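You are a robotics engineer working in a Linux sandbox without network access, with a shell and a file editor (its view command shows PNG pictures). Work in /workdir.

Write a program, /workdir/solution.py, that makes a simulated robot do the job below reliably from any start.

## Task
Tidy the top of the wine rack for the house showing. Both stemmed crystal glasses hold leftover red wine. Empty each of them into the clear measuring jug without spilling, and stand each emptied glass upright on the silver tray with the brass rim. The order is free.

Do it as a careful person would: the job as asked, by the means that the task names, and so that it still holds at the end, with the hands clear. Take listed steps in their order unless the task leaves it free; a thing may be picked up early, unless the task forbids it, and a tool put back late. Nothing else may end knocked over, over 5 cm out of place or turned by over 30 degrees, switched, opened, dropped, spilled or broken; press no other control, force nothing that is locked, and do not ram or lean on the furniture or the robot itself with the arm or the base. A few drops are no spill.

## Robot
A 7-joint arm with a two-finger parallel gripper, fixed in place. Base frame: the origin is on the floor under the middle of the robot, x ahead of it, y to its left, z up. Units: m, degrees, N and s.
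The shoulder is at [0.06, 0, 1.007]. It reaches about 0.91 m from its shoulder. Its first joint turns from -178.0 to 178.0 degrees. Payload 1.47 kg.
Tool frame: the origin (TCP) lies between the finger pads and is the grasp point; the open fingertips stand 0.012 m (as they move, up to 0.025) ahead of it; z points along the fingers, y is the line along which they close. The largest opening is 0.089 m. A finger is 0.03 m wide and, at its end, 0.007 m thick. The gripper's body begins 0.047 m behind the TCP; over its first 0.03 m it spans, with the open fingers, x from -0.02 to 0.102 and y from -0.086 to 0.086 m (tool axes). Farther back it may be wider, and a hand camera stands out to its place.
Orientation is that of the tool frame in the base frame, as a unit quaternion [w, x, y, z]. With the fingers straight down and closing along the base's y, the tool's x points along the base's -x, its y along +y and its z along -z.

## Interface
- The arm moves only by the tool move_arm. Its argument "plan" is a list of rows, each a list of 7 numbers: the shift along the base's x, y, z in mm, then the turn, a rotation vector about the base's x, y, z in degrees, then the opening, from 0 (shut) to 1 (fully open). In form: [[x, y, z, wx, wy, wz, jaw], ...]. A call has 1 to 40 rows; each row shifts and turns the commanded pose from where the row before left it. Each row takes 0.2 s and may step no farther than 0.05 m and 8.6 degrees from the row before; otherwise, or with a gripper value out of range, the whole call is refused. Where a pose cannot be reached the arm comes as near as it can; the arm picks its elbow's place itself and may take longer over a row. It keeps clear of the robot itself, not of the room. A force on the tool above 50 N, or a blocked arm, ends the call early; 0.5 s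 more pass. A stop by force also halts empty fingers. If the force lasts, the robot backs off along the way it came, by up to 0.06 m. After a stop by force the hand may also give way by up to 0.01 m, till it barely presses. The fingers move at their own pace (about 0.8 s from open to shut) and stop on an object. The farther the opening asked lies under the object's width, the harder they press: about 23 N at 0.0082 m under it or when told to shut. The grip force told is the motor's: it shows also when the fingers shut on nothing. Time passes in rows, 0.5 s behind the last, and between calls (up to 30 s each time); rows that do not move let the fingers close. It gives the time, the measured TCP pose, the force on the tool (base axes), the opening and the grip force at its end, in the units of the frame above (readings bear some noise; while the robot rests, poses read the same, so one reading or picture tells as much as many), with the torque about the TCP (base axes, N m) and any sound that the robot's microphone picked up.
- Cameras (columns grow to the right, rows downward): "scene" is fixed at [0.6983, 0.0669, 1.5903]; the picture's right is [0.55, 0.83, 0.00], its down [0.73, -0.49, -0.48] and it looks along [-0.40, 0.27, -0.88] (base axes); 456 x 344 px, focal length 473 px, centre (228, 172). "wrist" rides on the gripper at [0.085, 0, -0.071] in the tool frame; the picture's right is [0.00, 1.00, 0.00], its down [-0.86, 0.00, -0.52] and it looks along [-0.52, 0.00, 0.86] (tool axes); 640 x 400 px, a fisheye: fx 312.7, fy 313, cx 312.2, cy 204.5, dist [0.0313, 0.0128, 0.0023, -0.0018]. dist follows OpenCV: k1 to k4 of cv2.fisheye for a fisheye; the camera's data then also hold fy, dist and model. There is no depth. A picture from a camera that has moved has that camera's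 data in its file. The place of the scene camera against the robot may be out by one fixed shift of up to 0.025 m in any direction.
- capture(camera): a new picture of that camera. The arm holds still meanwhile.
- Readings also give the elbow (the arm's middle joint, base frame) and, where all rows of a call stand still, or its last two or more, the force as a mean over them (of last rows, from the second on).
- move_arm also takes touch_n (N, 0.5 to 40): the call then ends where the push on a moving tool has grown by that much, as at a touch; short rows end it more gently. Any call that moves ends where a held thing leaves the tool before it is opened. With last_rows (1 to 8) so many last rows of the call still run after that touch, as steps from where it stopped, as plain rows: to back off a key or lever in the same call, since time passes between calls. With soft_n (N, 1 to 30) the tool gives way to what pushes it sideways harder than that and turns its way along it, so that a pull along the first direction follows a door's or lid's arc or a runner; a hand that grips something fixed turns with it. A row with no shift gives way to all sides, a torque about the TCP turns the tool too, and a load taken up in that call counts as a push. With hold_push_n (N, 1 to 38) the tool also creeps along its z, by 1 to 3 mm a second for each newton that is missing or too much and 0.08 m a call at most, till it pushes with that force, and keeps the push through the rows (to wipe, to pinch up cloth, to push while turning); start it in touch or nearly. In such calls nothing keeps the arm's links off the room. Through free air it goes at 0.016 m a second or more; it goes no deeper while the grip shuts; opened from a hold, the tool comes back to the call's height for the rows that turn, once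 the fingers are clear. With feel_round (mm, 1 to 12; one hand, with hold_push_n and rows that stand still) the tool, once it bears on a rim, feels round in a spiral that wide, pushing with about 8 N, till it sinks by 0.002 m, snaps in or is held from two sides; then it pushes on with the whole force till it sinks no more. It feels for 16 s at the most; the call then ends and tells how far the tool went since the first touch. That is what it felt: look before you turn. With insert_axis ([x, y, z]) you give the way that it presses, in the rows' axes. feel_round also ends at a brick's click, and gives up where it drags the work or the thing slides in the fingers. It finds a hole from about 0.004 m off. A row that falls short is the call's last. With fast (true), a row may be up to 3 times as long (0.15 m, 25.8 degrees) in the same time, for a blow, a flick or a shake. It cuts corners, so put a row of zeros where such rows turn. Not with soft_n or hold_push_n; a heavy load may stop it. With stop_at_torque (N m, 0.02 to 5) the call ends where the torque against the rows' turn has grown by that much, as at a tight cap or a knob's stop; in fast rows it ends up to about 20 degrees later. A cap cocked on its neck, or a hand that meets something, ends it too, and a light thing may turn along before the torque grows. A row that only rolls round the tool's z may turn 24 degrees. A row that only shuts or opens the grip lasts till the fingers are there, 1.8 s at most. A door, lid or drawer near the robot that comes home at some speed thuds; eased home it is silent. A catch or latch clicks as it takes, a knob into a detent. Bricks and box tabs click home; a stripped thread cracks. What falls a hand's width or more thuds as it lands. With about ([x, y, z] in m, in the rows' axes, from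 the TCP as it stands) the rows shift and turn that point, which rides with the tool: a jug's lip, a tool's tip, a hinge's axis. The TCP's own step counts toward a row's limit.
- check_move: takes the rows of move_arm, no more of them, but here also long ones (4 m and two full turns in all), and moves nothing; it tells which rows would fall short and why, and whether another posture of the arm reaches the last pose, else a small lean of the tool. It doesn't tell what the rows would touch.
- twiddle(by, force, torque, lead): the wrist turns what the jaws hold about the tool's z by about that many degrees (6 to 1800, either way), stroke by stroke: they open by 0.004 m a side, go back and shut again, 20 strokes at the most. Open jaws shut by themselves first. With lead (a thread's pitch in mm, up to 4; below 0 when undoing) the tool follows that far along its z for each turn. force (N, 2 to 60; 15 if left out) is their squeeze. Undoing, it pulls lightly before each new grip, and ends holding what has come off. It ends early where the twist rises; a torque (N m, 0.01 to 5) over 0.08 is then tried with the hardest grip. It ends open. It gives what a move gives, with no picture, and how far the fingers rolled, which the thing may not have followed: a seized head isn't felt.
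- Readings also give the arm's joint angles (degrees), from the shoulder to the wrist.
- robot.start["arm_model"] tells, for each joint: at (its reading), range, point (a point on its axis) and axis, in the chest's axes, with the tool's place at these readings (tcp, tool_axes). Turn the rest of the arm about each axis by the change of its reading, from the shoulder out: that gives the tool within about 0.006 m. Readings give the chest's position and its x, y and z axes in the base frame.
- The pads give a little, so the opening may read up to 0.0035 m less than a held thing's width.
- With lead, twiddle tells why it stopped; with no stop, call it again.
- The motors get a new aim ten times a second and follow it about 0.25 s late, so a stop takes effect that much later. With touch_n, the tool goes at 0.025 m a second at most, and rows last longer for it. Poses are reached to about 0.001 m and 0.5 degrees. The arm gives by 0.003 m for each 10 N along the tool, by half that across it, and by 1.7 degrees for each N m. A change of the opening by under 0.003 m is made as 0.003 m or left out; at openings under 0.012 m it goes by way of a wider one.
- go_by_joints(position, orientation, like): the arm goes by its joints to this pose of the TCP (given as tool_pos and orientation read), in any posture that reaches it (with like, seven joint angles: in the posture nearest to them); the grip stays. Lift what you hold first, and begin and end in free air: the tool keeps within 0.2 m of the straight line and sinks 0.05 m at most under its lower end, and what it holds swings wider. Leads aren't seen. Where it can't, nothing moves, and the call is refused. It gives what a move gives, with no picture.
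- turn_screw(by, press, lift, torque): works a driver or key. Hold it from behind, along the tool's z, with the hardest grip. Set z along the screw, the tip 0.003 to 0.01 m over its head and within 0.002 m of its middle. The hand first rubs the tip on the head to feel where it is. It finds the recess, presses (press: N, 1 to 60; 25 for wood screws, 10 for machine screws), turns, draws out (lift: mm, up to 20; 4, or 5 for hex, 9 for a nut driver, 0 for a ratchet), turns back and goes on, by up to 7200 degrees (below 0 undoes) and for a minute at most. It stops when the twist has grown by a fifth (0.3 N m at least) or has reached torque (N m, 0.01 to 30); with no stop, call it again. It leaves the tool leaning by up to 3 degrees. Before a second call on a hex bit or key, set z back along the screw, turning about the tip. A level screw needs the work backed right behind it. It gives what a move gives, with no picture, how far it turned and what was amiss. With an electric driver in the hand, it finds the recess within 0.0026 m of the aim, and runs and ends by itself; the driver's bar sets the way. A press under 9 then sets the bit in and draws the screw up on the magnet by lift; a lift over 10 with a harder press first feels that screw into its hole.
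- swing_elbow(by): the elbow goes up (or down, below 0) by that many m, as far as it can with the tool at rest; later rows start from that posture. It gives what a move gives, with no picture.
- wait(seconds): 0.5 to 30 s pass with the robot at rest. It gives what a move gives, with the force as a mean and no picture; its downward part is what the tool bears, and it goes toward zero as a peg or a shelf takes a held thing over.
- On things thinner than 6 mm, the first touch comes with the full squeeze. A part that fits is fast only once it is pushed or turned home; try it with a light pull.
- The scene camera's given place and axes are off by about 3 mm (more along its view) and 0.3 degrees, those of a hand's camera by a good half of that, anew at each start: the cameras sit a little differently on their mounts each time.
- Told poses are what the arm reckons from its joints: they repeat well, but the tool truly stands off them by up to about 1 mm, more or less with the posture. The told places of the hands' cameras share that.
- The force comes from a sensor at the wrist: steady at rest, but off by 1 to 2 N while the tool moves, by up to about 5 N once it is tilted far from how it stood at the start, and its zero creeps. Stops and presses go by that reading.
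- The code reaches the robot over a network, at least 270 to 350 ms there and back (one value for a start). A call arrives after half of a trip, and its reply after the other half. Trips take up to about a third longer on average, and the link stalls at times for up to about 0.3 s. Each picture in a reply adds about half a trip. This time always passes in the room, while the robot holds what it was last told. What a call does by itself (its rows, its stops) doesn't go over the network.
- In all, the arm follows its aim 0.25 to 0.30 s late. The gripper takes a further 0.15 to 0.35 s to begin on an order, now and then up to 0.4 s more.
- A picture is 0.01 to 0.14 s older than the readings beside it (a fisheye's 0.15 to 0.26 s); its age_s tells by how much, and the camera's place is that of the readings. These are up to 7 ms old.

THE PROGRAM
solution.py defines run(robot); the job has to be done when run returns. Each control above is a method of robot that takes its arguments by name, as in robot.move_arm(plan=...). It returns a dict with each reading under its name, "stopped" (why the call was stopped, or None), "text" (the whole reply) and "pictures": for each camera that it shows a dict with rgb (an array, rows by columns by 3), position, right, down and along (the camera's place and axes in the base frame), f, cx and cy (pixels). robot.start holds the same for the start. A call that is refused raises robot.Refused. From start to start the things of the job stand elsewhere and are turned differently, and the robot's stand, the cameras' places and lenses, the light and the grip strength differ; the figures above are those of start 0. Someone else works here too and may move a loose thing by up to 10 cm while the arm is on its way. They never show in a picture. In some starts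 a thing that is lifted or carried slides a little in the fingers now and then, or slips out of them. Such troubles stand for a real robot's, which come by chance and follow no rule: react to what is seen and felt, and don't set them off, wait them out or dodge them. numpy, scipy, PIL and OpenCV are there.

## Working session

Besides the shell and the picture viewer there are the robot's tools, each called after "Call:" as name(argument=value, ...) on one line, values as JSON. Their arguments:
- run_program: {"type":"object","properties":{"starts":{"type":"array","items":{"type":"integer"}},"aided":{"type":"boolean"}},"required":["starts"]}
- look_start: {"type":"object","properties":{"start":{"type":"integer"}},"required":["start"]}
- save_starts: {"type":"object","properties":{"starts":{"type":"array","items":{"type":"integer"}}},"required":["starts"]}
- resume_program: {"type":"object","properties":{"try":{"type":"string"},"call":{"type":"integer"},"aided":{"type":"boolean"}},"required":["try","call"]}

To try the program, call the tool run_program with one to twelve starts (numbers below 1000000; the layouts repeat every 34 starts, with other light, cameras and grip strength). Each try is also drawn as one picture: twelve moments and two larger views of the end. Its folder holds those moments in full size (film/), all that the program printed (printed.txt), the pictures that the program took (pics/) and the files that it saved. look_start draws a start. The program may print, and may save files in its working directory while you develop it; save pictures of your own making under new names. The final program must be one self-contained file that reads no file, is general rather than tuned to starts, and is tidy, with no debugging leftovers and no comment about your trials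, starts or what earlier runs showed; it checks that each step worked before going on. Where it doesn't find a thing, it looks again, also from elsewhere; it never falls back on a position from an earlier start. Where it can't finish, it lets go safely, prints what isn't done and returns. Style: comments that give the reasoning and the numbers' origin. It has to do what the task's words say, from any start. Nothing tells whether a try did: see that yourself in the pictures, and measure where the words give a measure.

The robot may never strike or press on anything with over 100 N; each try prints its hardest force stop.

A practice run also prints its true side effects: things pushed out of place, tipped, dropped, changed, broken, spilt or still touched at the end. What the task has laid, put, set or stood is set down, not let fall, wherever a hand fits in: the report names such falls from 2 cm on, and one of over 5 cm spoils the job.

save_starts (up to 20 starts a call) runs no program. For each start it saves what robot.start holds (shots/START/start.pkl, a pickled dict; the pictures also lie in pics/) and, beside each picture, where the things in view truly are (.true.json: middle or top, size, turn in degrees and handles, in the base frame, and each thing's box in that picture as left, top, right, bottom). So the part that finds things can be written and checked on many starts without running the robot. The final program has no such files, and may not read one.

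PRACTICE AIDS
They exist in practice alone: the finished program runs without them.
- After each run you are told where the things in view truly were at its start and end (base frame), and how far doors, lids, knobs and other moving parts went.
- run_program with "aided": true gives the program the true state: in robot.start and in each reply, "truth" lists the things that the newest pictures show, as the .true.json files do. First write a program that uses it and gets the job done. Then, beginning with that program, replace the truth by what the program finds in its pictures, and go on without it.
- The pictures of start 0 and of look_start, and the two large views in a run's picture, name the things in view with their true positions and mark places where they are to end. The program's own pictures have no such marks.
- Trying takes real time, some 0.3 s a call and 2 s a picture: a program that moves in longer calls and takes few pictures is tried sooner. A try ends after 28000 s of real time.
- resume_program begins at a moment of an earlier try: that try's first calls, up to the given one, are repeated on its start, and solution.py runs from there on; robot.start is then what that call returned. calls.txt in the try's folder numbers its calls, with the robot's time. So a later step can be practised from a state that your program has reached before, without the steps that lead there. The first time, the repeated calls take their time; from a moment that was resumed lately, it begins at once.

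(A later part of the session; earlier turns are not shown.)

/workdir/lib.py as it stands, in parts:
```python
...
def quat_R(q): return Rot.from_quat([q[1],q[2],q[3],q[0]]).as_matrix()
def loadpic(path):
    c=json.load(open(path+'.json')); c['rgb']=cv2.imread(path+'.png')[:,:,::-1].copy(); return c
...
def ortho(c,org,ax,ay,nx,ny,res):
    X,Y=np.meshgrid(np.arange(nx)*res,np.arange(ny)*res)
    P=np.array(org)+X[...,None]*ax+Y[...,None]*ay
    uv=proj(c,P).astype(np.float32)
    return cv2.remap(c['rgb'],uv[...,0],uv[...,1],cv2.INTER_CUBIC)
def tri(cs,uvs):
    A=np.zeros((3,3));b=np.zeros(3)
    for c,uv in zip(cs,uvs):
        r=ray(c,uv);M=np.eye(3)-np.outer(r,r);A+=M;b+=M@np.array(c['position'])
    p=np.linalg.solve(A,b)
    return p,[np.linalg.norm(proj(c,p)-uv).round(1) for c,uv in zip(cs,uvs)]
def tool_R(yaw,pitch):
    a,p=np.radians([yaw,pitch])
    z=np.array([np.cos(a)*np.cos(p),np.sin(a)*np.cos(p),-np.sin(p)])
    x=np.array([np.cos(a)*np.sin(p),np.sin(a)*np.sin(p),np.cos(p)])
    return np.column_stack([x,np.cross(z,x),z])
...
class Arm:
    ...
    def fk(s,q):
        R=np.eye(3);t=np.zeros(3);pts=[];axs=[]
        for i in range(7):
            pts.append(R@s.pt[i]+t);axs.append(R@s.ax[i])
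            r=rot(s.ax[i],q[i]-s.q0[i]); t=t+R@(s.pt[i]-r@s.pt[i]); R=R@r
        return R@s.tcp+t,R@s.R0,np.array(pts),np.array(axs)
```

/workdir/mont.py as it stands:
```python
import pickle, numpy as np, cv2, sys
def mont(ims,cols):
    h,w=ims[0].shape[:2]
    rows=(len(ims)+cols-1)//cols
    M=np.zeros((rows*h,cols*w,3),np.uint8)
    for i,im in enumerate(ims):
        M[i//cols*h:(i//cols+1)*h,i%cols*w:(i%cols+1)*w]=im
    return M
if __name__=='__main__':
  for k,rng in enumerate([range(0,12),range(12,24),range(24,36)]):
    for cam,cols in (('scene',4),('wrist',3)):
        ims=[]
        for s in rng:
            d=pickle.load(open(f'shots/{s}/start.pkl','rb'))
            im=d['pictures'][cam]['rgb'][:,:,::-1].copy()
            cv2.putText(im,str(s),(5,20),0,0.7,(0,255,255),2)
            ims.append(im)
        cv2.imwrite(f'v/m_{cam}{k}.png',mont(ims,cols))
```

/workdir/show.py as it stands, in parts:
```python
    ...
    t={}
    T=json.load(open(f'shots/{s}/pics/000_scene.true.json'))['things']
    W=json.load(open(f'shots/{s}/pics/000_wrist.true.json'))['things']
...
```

View /workdir/v/a.png

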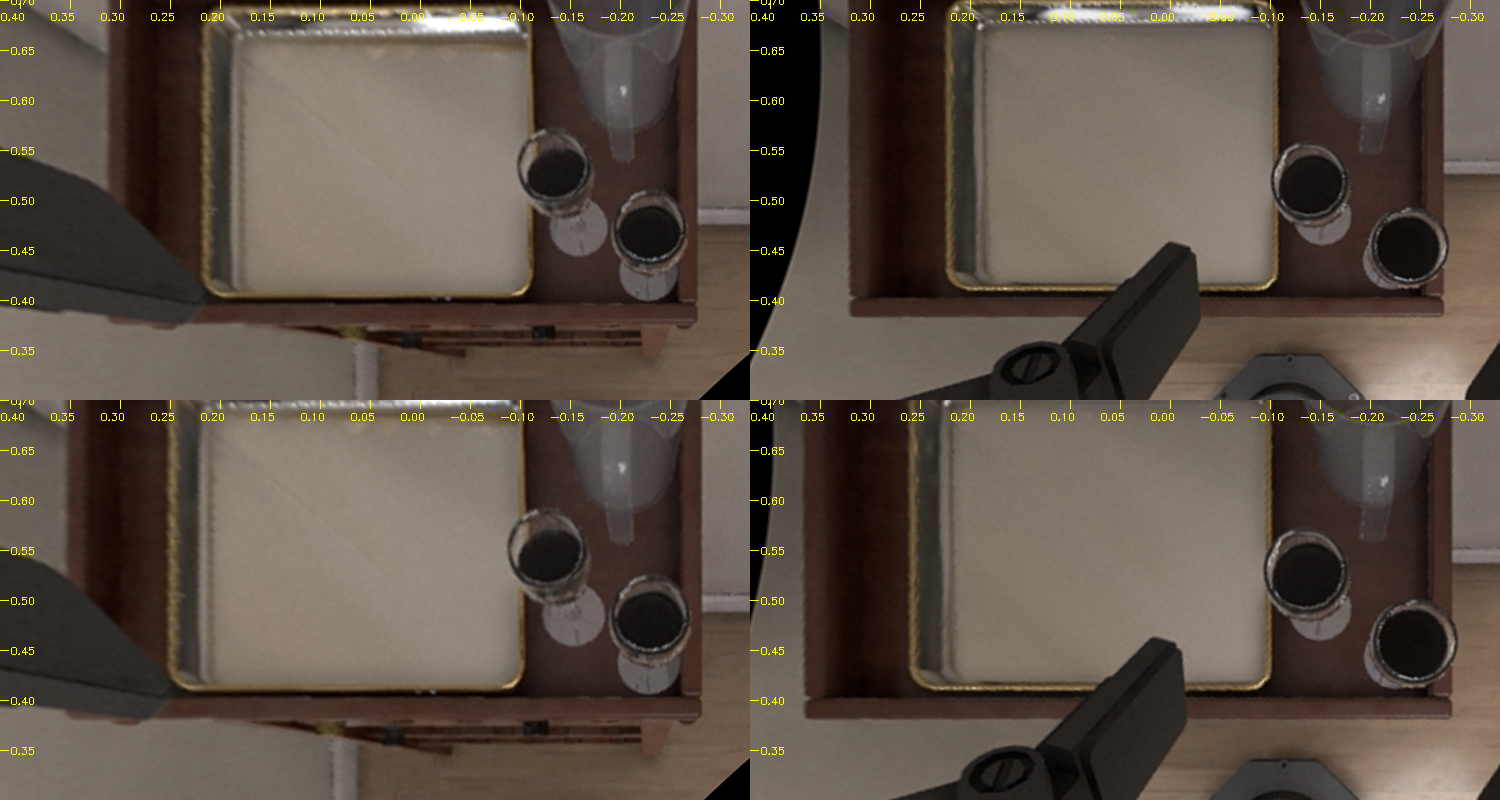

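```bash
cd /workdir; cat > iktest.py <<'E'
from lib import *
import re
np.set_printoptions(precision=1,suppress=True,linewidth=150)
st=pickle.load(open('shots/2/start.pkl','rb'));A=Arm(st)
txt=open('runs/003_start2/printed.txt').read()
Q=[st['joint angles']]+[eval(x) for x in re.findall(r'joint angles: (.*)',txt)]
Q=np.radians(Q)
def track(q,p1,R1,W=np.ones(7),n=30):
    p0,R0,_,_=A.fk(q); w=Rot.from_matrix(R1@R0.T).as_rotvec()
    for k in range(1,n+1):
        p=p0+(p1-p0)*k/n;R=Rot.from_rotvec(w*k/n).as_matrix()@R0
        for it in range(3):
            pp,RR,pts,ax=A.fk(q)
            J=np.vstack([np.cross(ax,pp-pts).T,ax.T])
            e=np.r_[p-pp,Rot.from_matrix(R@RR.T).as_rotvec()]
            q=q+W*(J.T@np.linalg.solve((J*W)@J.T+1e-6*np.eye(6),e))
    return q
for a,b in zip(Q[:7],Q[1:8]):
    p,R,_,_=A.fk(b)
    print(np.degrees(b),np.degrees(track(a,p,R)-b))
for s in range(34):
    T=json.load(open(f'shots/{s}/pics/000_scene.true.json'))['things']
    o=[]
    for t in T:
        p=np.array(t.get('centre',t.get('top')));o.append('%.3f %.3f'%(p@U,p@V)+(' %4d'%t['yaw'] if 'glass' not in t['name'] else ''))
    print(s,' | '.join(o), 'gap %.3f'%np.linalg.norm(np.subtract(T[0]['centre'],T[3]['centre'])))
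E
python3 iktest.py
```

```text
[-93.8 -60.5  67.4  78.6  62.4 115.1 175.4] [ 3.8  8.7  8.2  1.1 -9.6 -7.5  4.1]
[-109.9  -80.4   51.9   72.    92.2  129.1  175.3] [  9.2  17.   22.7   0.9 -24.7 -18.    2.9]
[-109.2  -80.5   51.9   72.5   92.   129.1  175.6] [-0.1 -0.1 -0.1  0.   0.2  0.1  0. ]
[-93.6 -74.9  37.2 100.8  55.8 134.8  53.3] [ 0.3  0.2  0.2  0.1 -0.2 -0.3  0.2]
[-78.  -65.9  49.6 109.7  50.  114.8 -25.9] [ 0.5  0.5  0.2  0.1 -0.3 -0.4  0.3]
[-61.4 -92.4  40.9 152.8  83.4  96.5 -62.4] [ 6.5  5.6  0.6  0.2 -3.3 -7.9  1. ]
[ -55.5 -102.5   48.8  166.9   96.8   93.6  -64.9] [ 1.4  1.6  0.  -0.  -0.7 -2.  -0.2]
0 -0.162 0.490 | -0.147 0.675  -47 | 0.123 0.605  135 | -0.087 0.538 gap 0.089
1 -0.257 0.473 | -0.181 0.625 -135 | 0.078 0.555  135 | -0.132 0.488 gap 0.126
2 -0.225 0.440 | -0.200 0.626 -135 | 0.060 0.555  135 | -0.150 0.488 gap 0.089
3 -0.266 0.540 | -0.240 0.725 -135 | 0.041 0.665  -46 | -0.191 0.588 gap 0.089
4 -0.308 0.490 | -0.284 0.675 -135 | -0.023 0.605  135 | -0.233 0.538 gap 0.089
5 -0.309 0.441 | -0.296 0.647 -145 | -0.024 0.554  135 | -0.234 0.489 gap 0.089
6 -0.263 0.440 | -0.238 0.626 -135 | 0.022 0.555  135 | -0.188 0.488 gap 0.089
7 -0.209 0.540 | -0.151 0.736   17 | 0.123 0.652  -44 | -0.108 0.571 gap 0.106
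8 -0.312 0.490 | -0.287 0.676 -135 | -0.027 0.605  135 | -0.237 0.538 gap 0.089
9 -0.263 0.540 | -0.220 0.730  -65 | 0.071 0.668  130 | -0.188 0.588 gap 0.089
10 -0.245 0.556 | -0.211 0.704  -71 | 0.060 0.631  135 | -0.153 0.482 gap 0.118
11 -0.216 0.490 | -0.190 0.675 -135 | 0.070 0.605  135 | -0.140 0.537 gap 0.089
12 -0.247 0.493 | -0.221 0.634  130 | 0.060 0.572  135 | -0.150 0.505 gap 0.098
13 -0.255 0.487 | -0.232 0.645 -116 | 0.081 0.555  135 | -0.129 0.488 gap 0.127
14 -0.165 0.435 | -0.121 0.626 -135 | 0.139 0.555  135 | -0.071 0.488 gap 0.108
15 -0.321 0.489 | -0.296 0.675 -135 | -0.036 0.605  135 | -0.246 0.537 gap 0.089
16 -0.269 0.476 | -0.222 0.643  -30 | 0.088 0.555  135 | -0.121 0.489 gap 0.149
17 -0.218 0.524 | -0.143 0.672  132 | 0.133 0.605  135 | -0.077 0.538 gap 0.142
18 -0.218 0.551 | -0.150 0.701 -135 | 0.110 0.631  135 | -0.100 0.564 gap 0.119
19 -0.254 0.441 | -0.229 0.625 -135 | 0.030 0.555  135 | -0.180 0.488 gap 0.088
20 -0.224 0.490 | -0.199 0.675 -135 | 0.061 0.605  135 | -0.149 0.538 gap 0.089
21 -0.272 0.613 | -0.200 0.754 -135 | 0.060 0.684  135 | -0.150 0.617 gap 0.122
22 -0.245 0.558 | -0.199 0.735 -135 | 0.060 0.665  135 | -0.150 0.598 gap 0.104
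23 -0.272 0.510 | -0.228 0.675 -135 | 0.032 0.605  135 | -0.177 0.538 gap 0.099
24 -0.217 0.482 | -0.158 0.651  127 | 0.125 0.555  135 | -0.085 0.488 gap 0.132
25 -0.293 0.552 | -0.250 0.702 -135 | 0.010 0.632  135 | -0.200 0.565 gap 0.094
26 -0.203 0.548 | -0.200 0.706 -135 | 0.131 0.655  135 | -0.103 0.558 gap 0.101
27 -0.209 0.495 | -0.150 0.697 -135 | 0.110 0.627  135 | -0.100 0.560 gap 0.127
28 -0.299 0.545 | -0.250 0.697 -135 | 0.010 0.626  135 | -0.200 0.559 gap 0.100
29 -0.273 0.561 | -0.224 0.740 -140 | 0.087 0.655  135 | -0.123 0.588 gap 0.152
30 -0.276 0.501 | -0.237 0.675 -135 | 0.023 0.605  135 | -0.187 0.538 gap 0.096
31 -0.269 0.490 | -0.244 0.675 -135 | 0.016 0.605  135 | -0.194 0.538 gap 0.089
32 -0.269 0.490 | -0.244 0.675 -135 | 0.016 0.605  135 | -0.194 0.538 gap 0.089
33 -0.269 0.490 | -0.244 0.675 -135 | 0.016 0.605  135 | -0.194 0.538 gap 0.089
```

```bash
cd /workdir; cat >> lib.py <<'E'
def ik(A,p,R,q,pref=None,n=60):
    q=np.array(q,float)
    for it in range(n):
        pp,RR,pts,ax=A.fk(q)
        J=np.vstack([np.cross(ax,pp-pts).T,ax.T])
        e=np.r_[p-pp,Rot.from_matrix(R@RR.T).as_rotvec()]
        Ji=J.T@np.linalg.inv(J@J.T+1e-5*np.eye(6))
        dq=Ji@e
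        if pref is not None and it<n-8:
            g=np.zeros(7); g[2]=pref-q[2]; dq=dq+(np.eye(7)-Ji@J)@g
        q=q+dq*min(1,0.3/(np.abs(dq).max()+1e-9))
    return q,np.linalg.norm(e)
E
cat > t1.py <<'E'
from lib import *
np.set_printoptions(precision=0,suppress=True,linewidth=150)
st=pickle.load(open('shots/2/start.pkl','rb'));A=Arm(st)
for name,p in (('g1 near',[0.424,0.191,.85]),('g2 near',[0.395,0.295,.85]),('g1 far',[0.626,0.241,.85]),('jug',[0.6,0.31,.95]),('jug far',[0.69,0.38,.95]),('tray',[0.3,0.49,.85]),('survey',[0.5,0.25,1.1])):
  for hd in (45,70,90,120):
    o=[]
    for pitch in ((25,40) if name!='survey' else (60,)):
        q,e=ik(A,np.array(p),tool_R(hd,pitch),np.radians([0,0,0,110,-60,70,0]),0.0)
        o.append(f'{pitch} {np.degrees(q)} {e:.3f}')
    print(name,hd,*o)
E
python3 t1.py
```

```text
g1 near 45 25 [  6.  29.  -0. 166. -36. -77.  -9.] 0.000 40 [  6.   9.  -0. 167. -41. -47.   3.] 0.000
g1 near 70 25 [  96.  -61.  -90.  156.   75.    2. -152.] 0.000 40 [  14.   -5.   -0.  154.   93.   40. -137.] 0.000
g1 near 90 25 [  99.  -53. -100.  149.   28.   28. -120.] 0.000 40 [   7.    2.   -0.  145.   70.   54. -138.] 0.000
g1 near 120 25 [   0.   25.   -0.  121.   52.   85. -150.] 0.000 40 [   6.   15.   -0.  126.   47.   72. -144.] 0.000
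g2 near 45 25 [ 37.  29.   0. 163.  -7. -77.  -2.] 0.000 40 [ 37.  10.   0. 165.  -9. -45.   1.] 0.000
g2 near 70 25 [ 200. -168.   -0.  147.   45. -100. -197.] 0.000 40 [ 207. -156.   -0.  139.   36. -117. -193.] 0.000
g2 near 90 25 [ 118.  -56.  -96.  150.   53.   10. -133.] 0.000 40 [  27.    3.   -0.  145.   85.   43. -136.] 0.000
g2 near 120 25 [  15.   22.   -0.  125.   64.   77. -147.] 0.000 40 [  21.   14.   -0.  128.   57.   64. -138.] 0.000
g1 far 45 25 [  7.  41.   0. 123. -44. -53.  12.] 0.000 40 [  6.  33.   0. 118. -66. -32.  35.] 0.000
g1 far 70 25 [   9.   30.   -0.  114.   97.   53. -139.] 0.000 40 [  14.   27.    0.  112.   81.   40. -122.] 0.000
g1 far 90 25 [   4.   39.   -0.   99.   76.   69. -134.] 0.000 40 [   9.   34.    0.  100.   63.   58. -123.] 0.000
g1 far 120 25 [   3.   61.    0.   59.   55.   98. -129.] 0.000 40 [   7.   52.    0.   68.   45.   86. -127.] 0.000
jug 45 25 [ 202. -135.   -0.  113.   21.  -94. -189.] 0.000 40 [ 33.  13.   0. 118.  90.   9. -98.] 0.000
jug 70 25 [  19.   16.   -0.  117.   96.   45. -127.] 0.000 40 [  22.   15.   -0.  113.   72.   36. -104.] 0.000
jug 90 25 [  12.   25.   -0.  104.   77.   65. -124.] 0.000 40 [  16.   23.   -0.  102.   61.   57. -110.] 0.000
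jug 120 25 [  10.   48.    0.   67.   59.   96. -121.] 0.000 40 [  13.   41.    0.   70.   47.   88. -117.] 0.000
jug far 45 25 [ 20.  39.   0.  99. -50. -30.  35.] 0.000 40 [ 33.  31.   0.  95.  64.  10. -71.] 0.000
jug far 70 25 [  23.   35.    0.   90.   91.   42. -115.] 0.000 40 [ 25.  35.   0.  86.  63.  38. -90.] 0.000
jug far 90 25 [  17.   46.    0.   73.   74.   64. -111.] 0.000 40 [ 20.  45.   0.  69.  56.  61. -97.] 0.000
jug far 120 25 [   8.   74.   19.   26.   43.   97. -102.] 0.077 40 [ 14.  77.  17.  11.  31. 100. -96.] 0.060
tray 45 25 [-104. -159.    0.  132.  -28.  -91.  194.] 0.000 40 [-108. -147.    0.  121.  -21. -107.  192.] 0.000
tray 70 25 [ 58.  33.   0. 145. -12. -63.   0.] 0.000 40 [ 58.  20.   0. 145. -16. -36.   5.] 0.000
tray 90 25 [ 228. -157.   -0.  128.   37.  -92. -199.] 0.000 40 [ 233. -145.   -0.  118.   29. -107. -197.] 0.000
tray 120 25 [  45.   24.   -0.  123.   87.   61. -143.] 0.000 40 [  50.   19.   -0.  122.   75.   48. -129.] 0.000
survey 45 60 [ 27. -16.  -0. 122.  13.  45. -25.] 0.000
survey 70 60 [ 21. -11.  -0. 115.  26.  58. -60.] 0.000
survey 90 60 [ 18.  -4.  -0. 106.  30.  71. -81.] 0.000
survey 120 60 [  16.    9.    0.   88.   29.   91. -106.] 0.000
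```

```bash
cd /workdir; cat lib.py > solution.py; cat >> solution.py <<'E'
def run(robot):
    st=robot.start; A=Arm(st)
    S=dict(P=np.array(st['tool_pos']),R=quat_R(st['orientation']),jaw=1.0)
    def rep(o,tag): print(tag,o['t'],o['stopped'],o['tool_pos'],o['joint angles'],o['ft_force'],o['wrist_torque'],o['width'],o['grasp_force'],[ (k,o[k]) for k in o if k not in st and k not in('truth','pictures') and 'allow' not in k])
    def go(p,r,tag='',sp=0.03,**kw):
        d=np.array(p)-S['P']; w=Rot.from_matrix(r@S['R'].T).as_rotvec(degrees=True)
        n=int(max(np.linalg.norm(d)/sp,np.linalg.norm(w)/8,1))+1
        rows=[list(d*1000/n)+list(w/n)+[S['jaw']]]*n
        o=robot.move_arm(plan=rows,**kw); rep(o,tag)
        S['P']=np.array(o['tool_pos']);S['R']=quat_R(o['orientation'])
        return o
    def cap(c='wrist'): return robot.capture(camera=c)
    T=st['truth']
    g=[np.array(t['centre']) for t in T if 'glass' in t['name']]
    j=[np.array(t['centre']) for t in T if 'jug' in t['name']][0]
    g.sort(key=lambda p:p[1])
    p=np.array([0.48,0.24,1.08]);R=tool_R(60,60)
    q,e=ik(A,p,R,np.radians([20,0,0,110,20,50,-40]),0.)
    x=Rot.from_matrix(R).as_quat()
    o=robot.go_by_joints(position=list(p),orientation=[x[3],x[0],x[1],x[2]],like=list(np.degrees(q))); rep(o,'j'); print(np.degrees(q))
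    S['P']=np.array(o['tool_pos']);S['R']=quat_R(o['orientation'])
    cap()
    go([0.60,0.33,1.02],tool_R(90,60)); cap()
    go([0.60,0.10,1.02],tool_R(90,30)); cap()
    go([j[0]+0.12,j[1]-0.17,0.84],tool_R(115,5)); cap(); cap('scene')
    go([j[0]+0.08,j[1]-0.13,0.82],tool_R(110,0)); cap()
    go([j[0]+0.06,j[1]-0.25,0.82],tool_R(110,0))
    go([g[0][0]+0.07,g[0][1]-0.12,0.78],tool_R(120,-10)); cap(); cap('scene')
    go([g[0][0]+0.045,g[0][1]-0.08,0.80],tool_R(120,-5)); cap()
    go([g[0][0]+0.07,g[0][1]-0.12,0.90],tool_R(100,25)); cap()
    go([g[0][0]+0.015,g[0][1]-0.08,0.885],tool_R(100,25)); cap(); cap('scene')
    go([g[0][0],g[0][1],0.847],tool_R(100,25),sp=0.01,touch_n=3); cap(); cap('scene')
E
```

```text
(no output)
```

Call:
run_program(starts=[6], aided=true)

```text
start 6: the program ran to its end; ended at 33 s after 25 calls; force stops 0; side effects: none; picture: runs/004_start6/film.png
truly, at the start (base frame, m): crystal wine glass middle [0.497, 0.125, 0.804], turned 135.0 degrees; measuring jug middle [0.611, 0.274, 0.807], turned -135.0 degrees; brass-rimmed tray top [0.377, 0.408, 0.74], turned 135.0 degrees; crystal wine glass middle [0.478, 0.212, 0.804], turned 152.0 degrees
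truly, at the end (base frame, m): crystal wine glass middle [0.497, 0.125, 0.804], turned 135.0 degrees; measuring jug middle [0.611, 0.274, 0.807], turned -135.0 degrees; brass-rimmed tray top [0.377, 0.408, 0.74], turned 135.0 degrees; crystal wine glass middle [0.478, 0.212, 0.804], turned 152.0 degrees; brass-rimmed tray middle [0.377, 0.408, 0.75], turned 135.0 degrees; screw cap middle [0.369, 0.199, 0.55], turned 135.0 degrees
j 2.7 None [0.4805, 0.2403, 1.0799] [23.7, -17.1, -0.4, 125.3, 22.9, 49.4, -47.9] [-0.2, 0.0, -1.9] [0.11, -0.1, 0.0] 0.0889 0.1 []
[ 2.33365709e+01 -1.72550825e+01  2.09819758e-11  1.25543218e+02
  2.32113175e+01  4.92620393e+01 -4.84457627e+01]
 6.0 None [0.5996, 0.3304, 1.0206] [23.9, 21.1, -1.4, 87.2, 31.8, 63.1, -80.2] [0.0, -0.9, -1.9] [0.25, 0.02, 0.02] 0.0889 0.0 []
 9.1 None [0.5995, 0.0987, 1.0197] [-5.8, 18.8, -6.8, 99.1, 60.1, 86.6, -120.2] [0.2, -1.7, -4.6] [0.71, 0.02, 0.05] 0.0889 0.0 []
 12.7 None [0.6888, 0.1038, 0.8948] [-13.4, 83.2, 5.2, 21.6, 63.4, 113.7, -111.6] [-0.1, -2.4, -5.6] [0.84, 0.27, -0.05] 0.0889 0.0 [('out of reach, approached as far as the arm can', 'row 6 (row 6: the arm is stretched; short by 0.014 m and 2.0 degrees)')]
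 15.2 None [0.6872, 0.1076, 0.886] [-13.3, 84.4, 5.9, 21.5, 63.4, 113.6, -112.0] [-0.4, -2.3, -5.9] [0.87, 0.3, -0.09] 0.0889 0.1 [('out of reach, approached as far as the arm can', 'row 1 (row 1: the arm is stretched; short by 0.018 m and 3.0 degrees)')]
 17.0 None [0.6838, 0.101, 0.8801] [-14.2, 84.0, 6.8, 23.5, 62.4, 113.7, -113.5] [-0.5, -2.4, -6.0] [0.88, 0.3, -0.09] 0.0889 0.1 [('out of reach, approached as far as the arm can', 'row 1 (row 1: the arm is stretched; short by 0.018 m and 2.0 degrees)')]
 19.2 None [0.6151, 0.046, 0.8234] [-20.4, 94.3, 8.4, 20.8, 61.4, 127.3, -120.3] [-0.6, -2.5, -6.6] [0.86, 0.45, -0.16] 0.0889 0.1 [('out of reach, approached as far as the arm can', 'row 5 (row 5: the arm is stretched; short by 0.025 m and 4.0 degrees)')]
 21.7 None [0.5421, 0.0454, 0.8003] [-20.2, 78.0, 2.5, 55.3, 53.7, 126.5, -142.4] [-0.4, -2.9, -6.6] [0.78, 0.54, -0.19] 0.0889 0.0 []
 24.1 None [0.5662, 0.0053, 0.8995] [-14.3, 37.0, -10.3, 92.0, 54.6, 99.8, -140.6] [-0.3, -1.9, -4.9] [0.76, 0.13, -0.04] 0.0889 0.0 []
 26.2 None [0.513, 0.045, 0.885] [-11.1, 27.7, -9.7, 109.4, 54.7, 92.7, -145.4] [-0.1, -2.0, -5.1] [0.79, 0.14, -0.01] 0.0889 0.1 []
 31.6 None [0.4967, 0.1247, 0.8468] [-3.5, 26.9, -7.2, 118.2, 61.6, 82.8, -147.9] [-0.3, -2.2, -4.9] [0.76, 0.13, -0.03] 0.0889 0.1 []
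```

```bash
cd /workdir; cat > mp.py <<'E'
import cv2,sys,glob,os,numpy as np
from mont import mont
# usage: mp.py rundir cam cols scale [indices]
d,cam,cols,sc=sys.argv[1],sys.argv[2],int(sys.argv[3]),float(sys.argv[4])
d=glob.glob('runs/'+d+'*')[0]
fs=sorted(glob.glob(f'{d}/pics/*_{cam}.png'))
if len(sys.argv)>5: fs=eval('fs['+sys.argv[5]+']') if ':' in sys.argv[5] else [fs[int(i)] for i in sys.argv[5].split(',')]
ims=[]
for f in fs:
    im=cv2.imread(f); im=np.clip(im*(110/im.mean()),0,255).astype(np.uint8); im=cv2.resize(im,None,fx=sc,fy=sc,interpolation=cv2.INTER_AREA if sc<1 else cv2.INTER_CUBIC)
    cv2.putText(im,os.path.basename(f)[:3],(5,20),0,0.6,(0,255,255),2); ims.append(im)
cv2.imwrite('v/a.png' if cam=='wrist' else 'v/b.png',mont(ims,cols)); print([os.path.basename(f)[:3] for f in fs])
E
python3 mp.py 004 wrist 3 1 1,2,4,5,6,7,8,9,10; python3 mp.py 004 scene 2 1.6 3:
```

```text
['002', '005', '010', '013', '017', '020', '022', '025', '028']
['026', '029']
```

View /workdir/v/a.png

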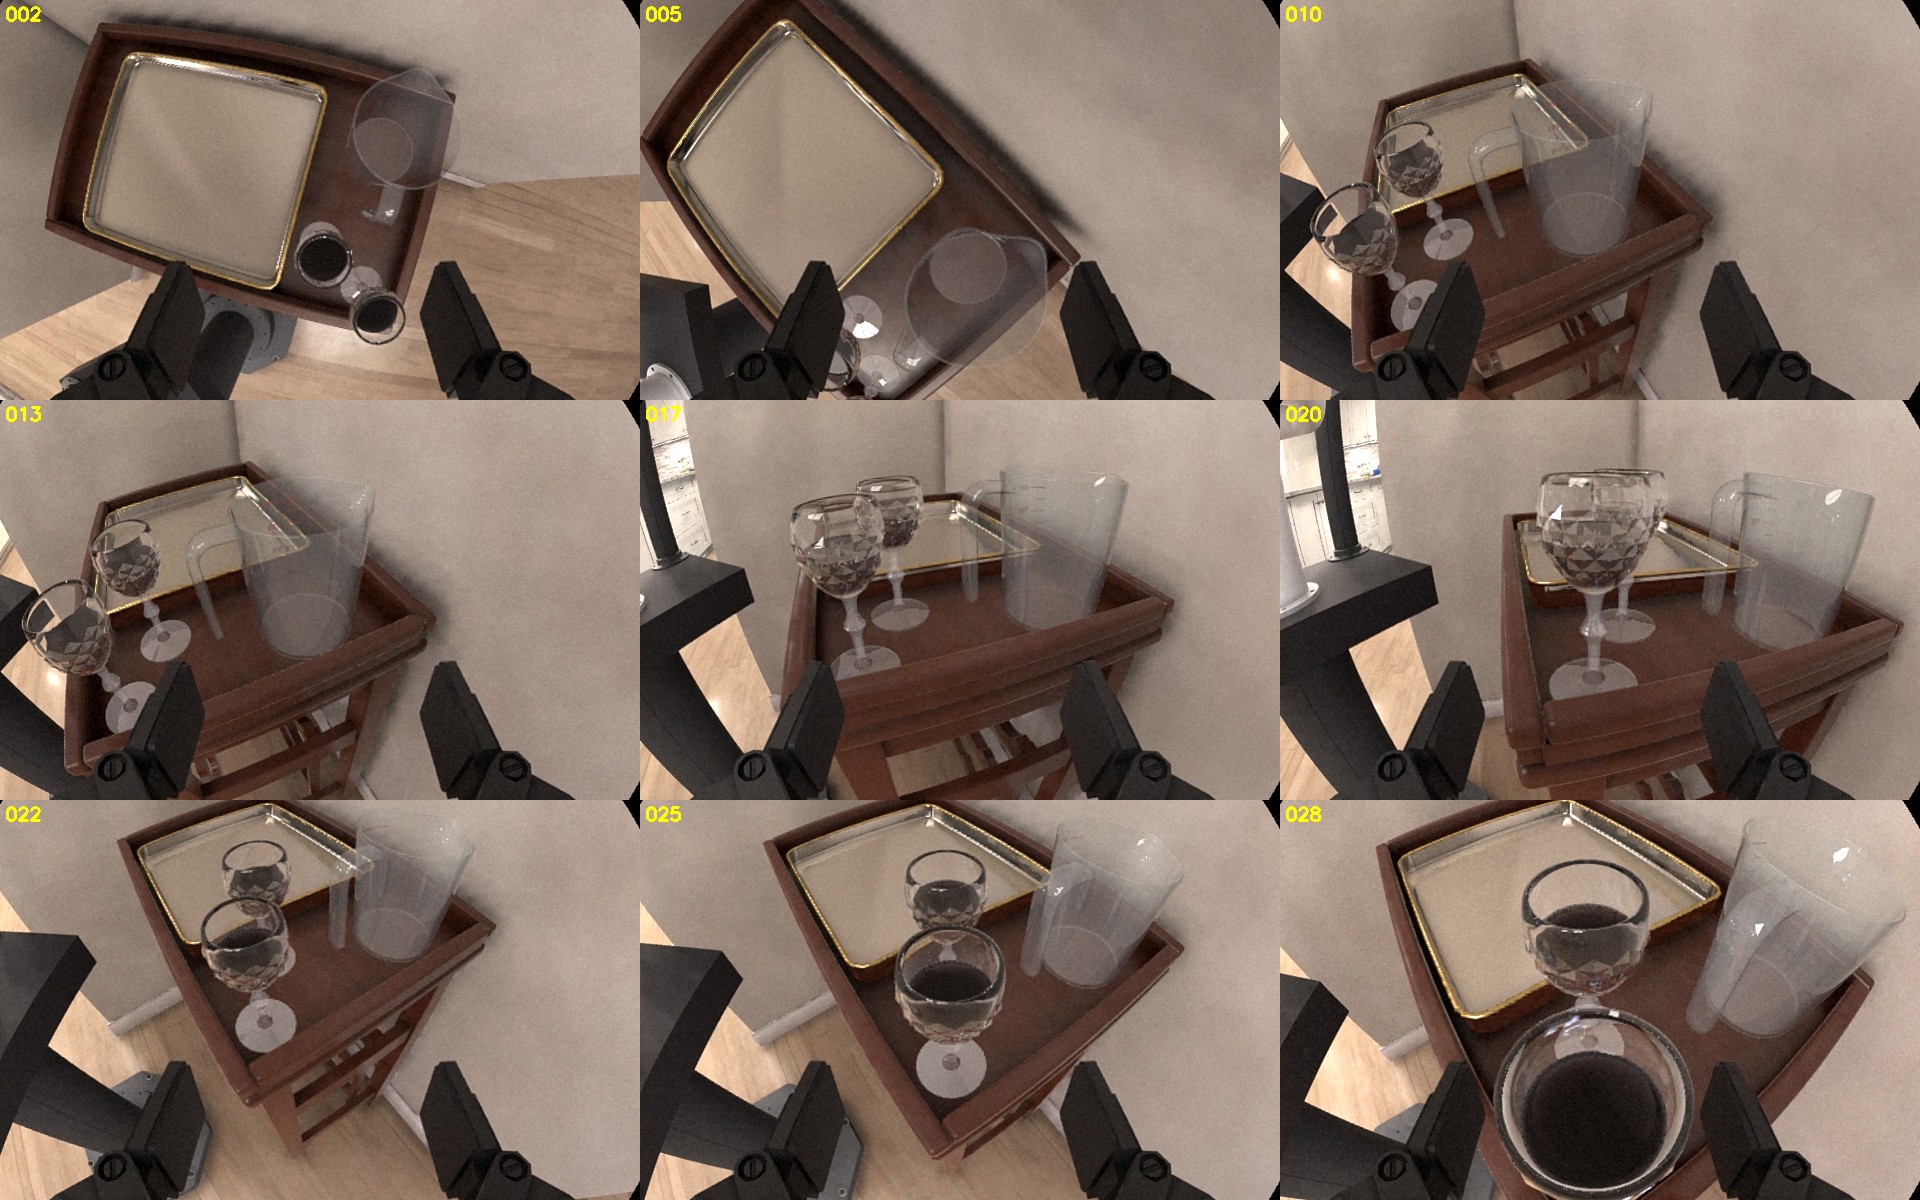

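View /workdir/v/b.png

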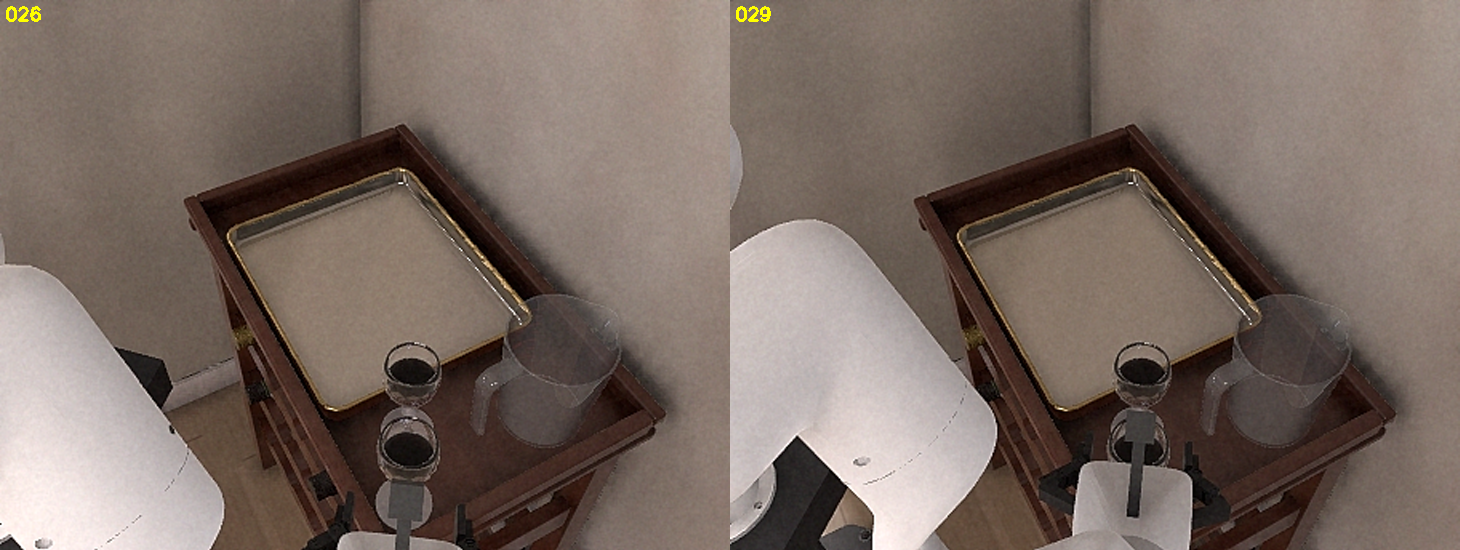

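```bash
cd /workdir; cat > t2.py <<'E'
from lib import *
np.set_printoptions(precision=4,suppress=True,linewidth=150)
cs={i:loadpic(f'runs/004_start6/pics/{i:03d}_wrist') for i in (2,5,10,13,17,20,22,25,28)}
def side(c,ctr,half,res):
    d=np.array(ctr)-np.array(c['position'])[:2]; d/=np.linalg.norm(d); r=np.array([d[1],-d[0],0])
    nx=int(2*half/res); ny=int(0.18/res)
    im=ortho(c,np.r_[ctr,0.90]-half*r,r,np.array([0,0,-1.]),nx,ny,res)
    im=np.clip(im*(120/im.mean()),0,255).astype(np.uint8)[:,:,::-1].copy()
    for z in np.arange(0.73,0.90,0.01):
        y=int((0.9-z)/res); cv2.line(im,(0,y),(12,y),(0,255,255)); cv2.putText(im,'%.2f'%z,(14,y+4),0,0.4,(0,255,255))
    for x in np.arange(-half+0.01,half,0.01):
        k=int((x+half)/res); cv2.line(im,(k,0),(k,10),(0,255,255)); cv2.putText(im,'%d'%round(x*1000),(k-10,22),0,0.4,(0,255,255))
    return im
jy=np.array([0.611,0.274])+0.011*V[:2]
cv2.imwrite('v/a.png',np.hstack([side(cs[20],[0.497,0.125],0.05,0.00025),side(cs[17],jy,0.11,0.00025)]))
print(cs[20]['position'],cs[17]['position'])
def uv(p): return np.array([p@U,p@V,p[2]])
p,e=tri([cs[2],cs[10],cs[20],cs[22]],[[455,96],[431,215],[621,220],[494,126]]); print('back free corner',uv(p),e)
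p,e=tri([cs[2],cs[10],cs[22]],[[46,224],[101,102],[119,41]]); print('front tray corner',uv(p),e)
p,e=tri([cs[2],cs[10],cs[13]],[[101,23],[254,59],[250,62]]); print('back tray corner',uv(p),e)
p,e=tri([cs[22],cs[25],cs[20]],[[243,296],[297,340],[230,335]]); print('front free corner',uv(p),e)
p,e=tri([cs[10],cs[13],cs[17]],[[238,30],[236,30],[298,40]]); print('wall corner',uv(p),e)
E
python3 t2.py
```

```text
[0.5811, -0.0215, 0.8785] [0.646, -0.0182, 0.907]
back free corner [-0.3225  0.7448  0.7677] [np.float64(0.7), np.float64(1.0), np.float64(1.7), np.float64(1.8)]
front tray corner [0.2734 0.3866 0.7633] [np.float64(1.3), np.float64(0.7), np.float64(0.4)]
back tray corner [0.2704 0.7509 0.7651] [np.float64(1.3), np.float64(2.8), np.float64(1.8)]
front free corner [-0.3206  0.3861  0.7579] [np.float64(6.1), np.float64(8.6), np.float64(6.9)]
wall corner [0.0838 0.6604 0.8897] [np.float64(11.4), np.float64(9.0), np.float64(19.0)]
```

View /workdir/v/a.png

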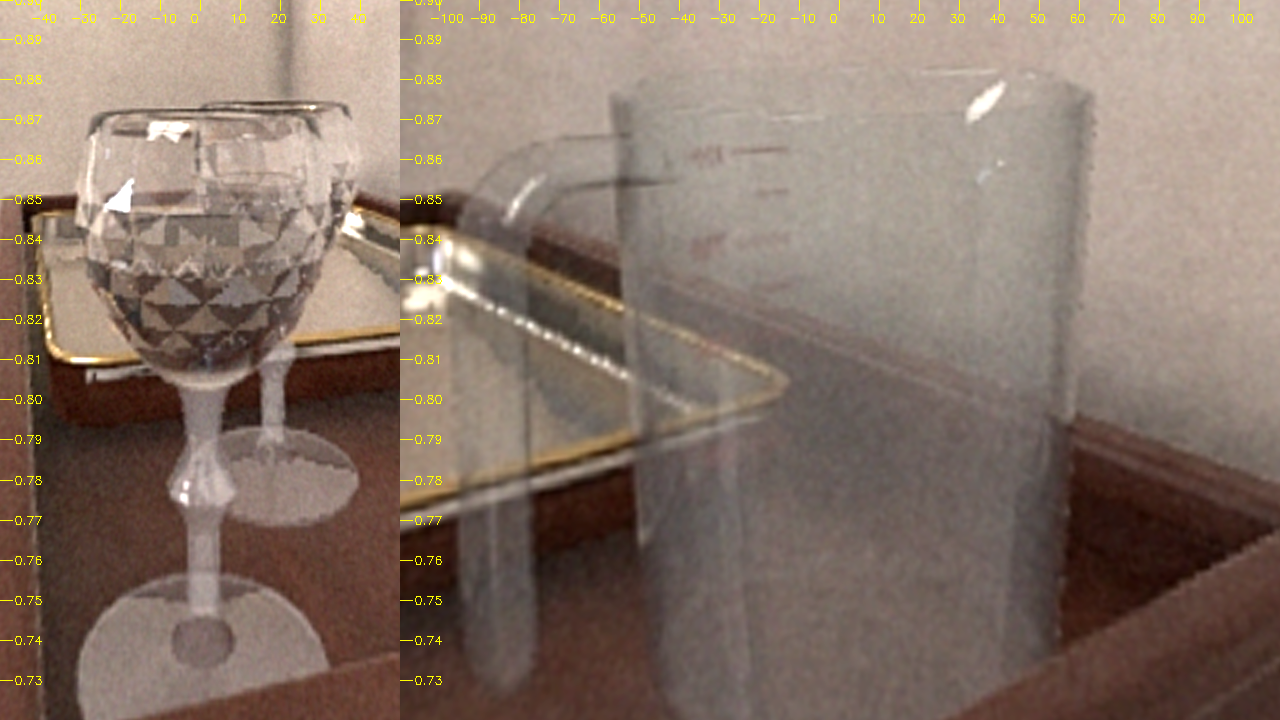

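```bash
cd /workdir
cat > t3.py <<'E'
from lib import *
from mont import mont
ims=[]
for s in (1,3,7,14,19,22):
  d=pickle.load(open(f'shots/{s}/start.pkl','rb'))
  for cam in ('scene','wrist'):
    c=d['pictures'][cam]
    im=ortho(c,[0.05,0.85,0.766],np.array([1.,0,0]),np.array([0,-1.,0]),280,300,0.003)
    L=np.log(cv2.GaussianBlur(im.astype(np.float32),(0,0),0.8)+4)
    rg=L[...,0]-L[...,1]; gb=L[...,1]-L[...,2]
    f=lambda a,lo,hi: cv2.cvtColor(np.clip((a-lo)/(hi-lo)*255,0,255).astype(np.uint8),cv2.COLOR_GRAY2BGR)
    ims+= [im[:,:,::-1],f(rg-gb,-0.4,0.5),f(gb,0,0.8)]
cv2.imwrite('v/a.png',mont(ims,6))
E
python3 t3.py
```

```text
(no output)
```

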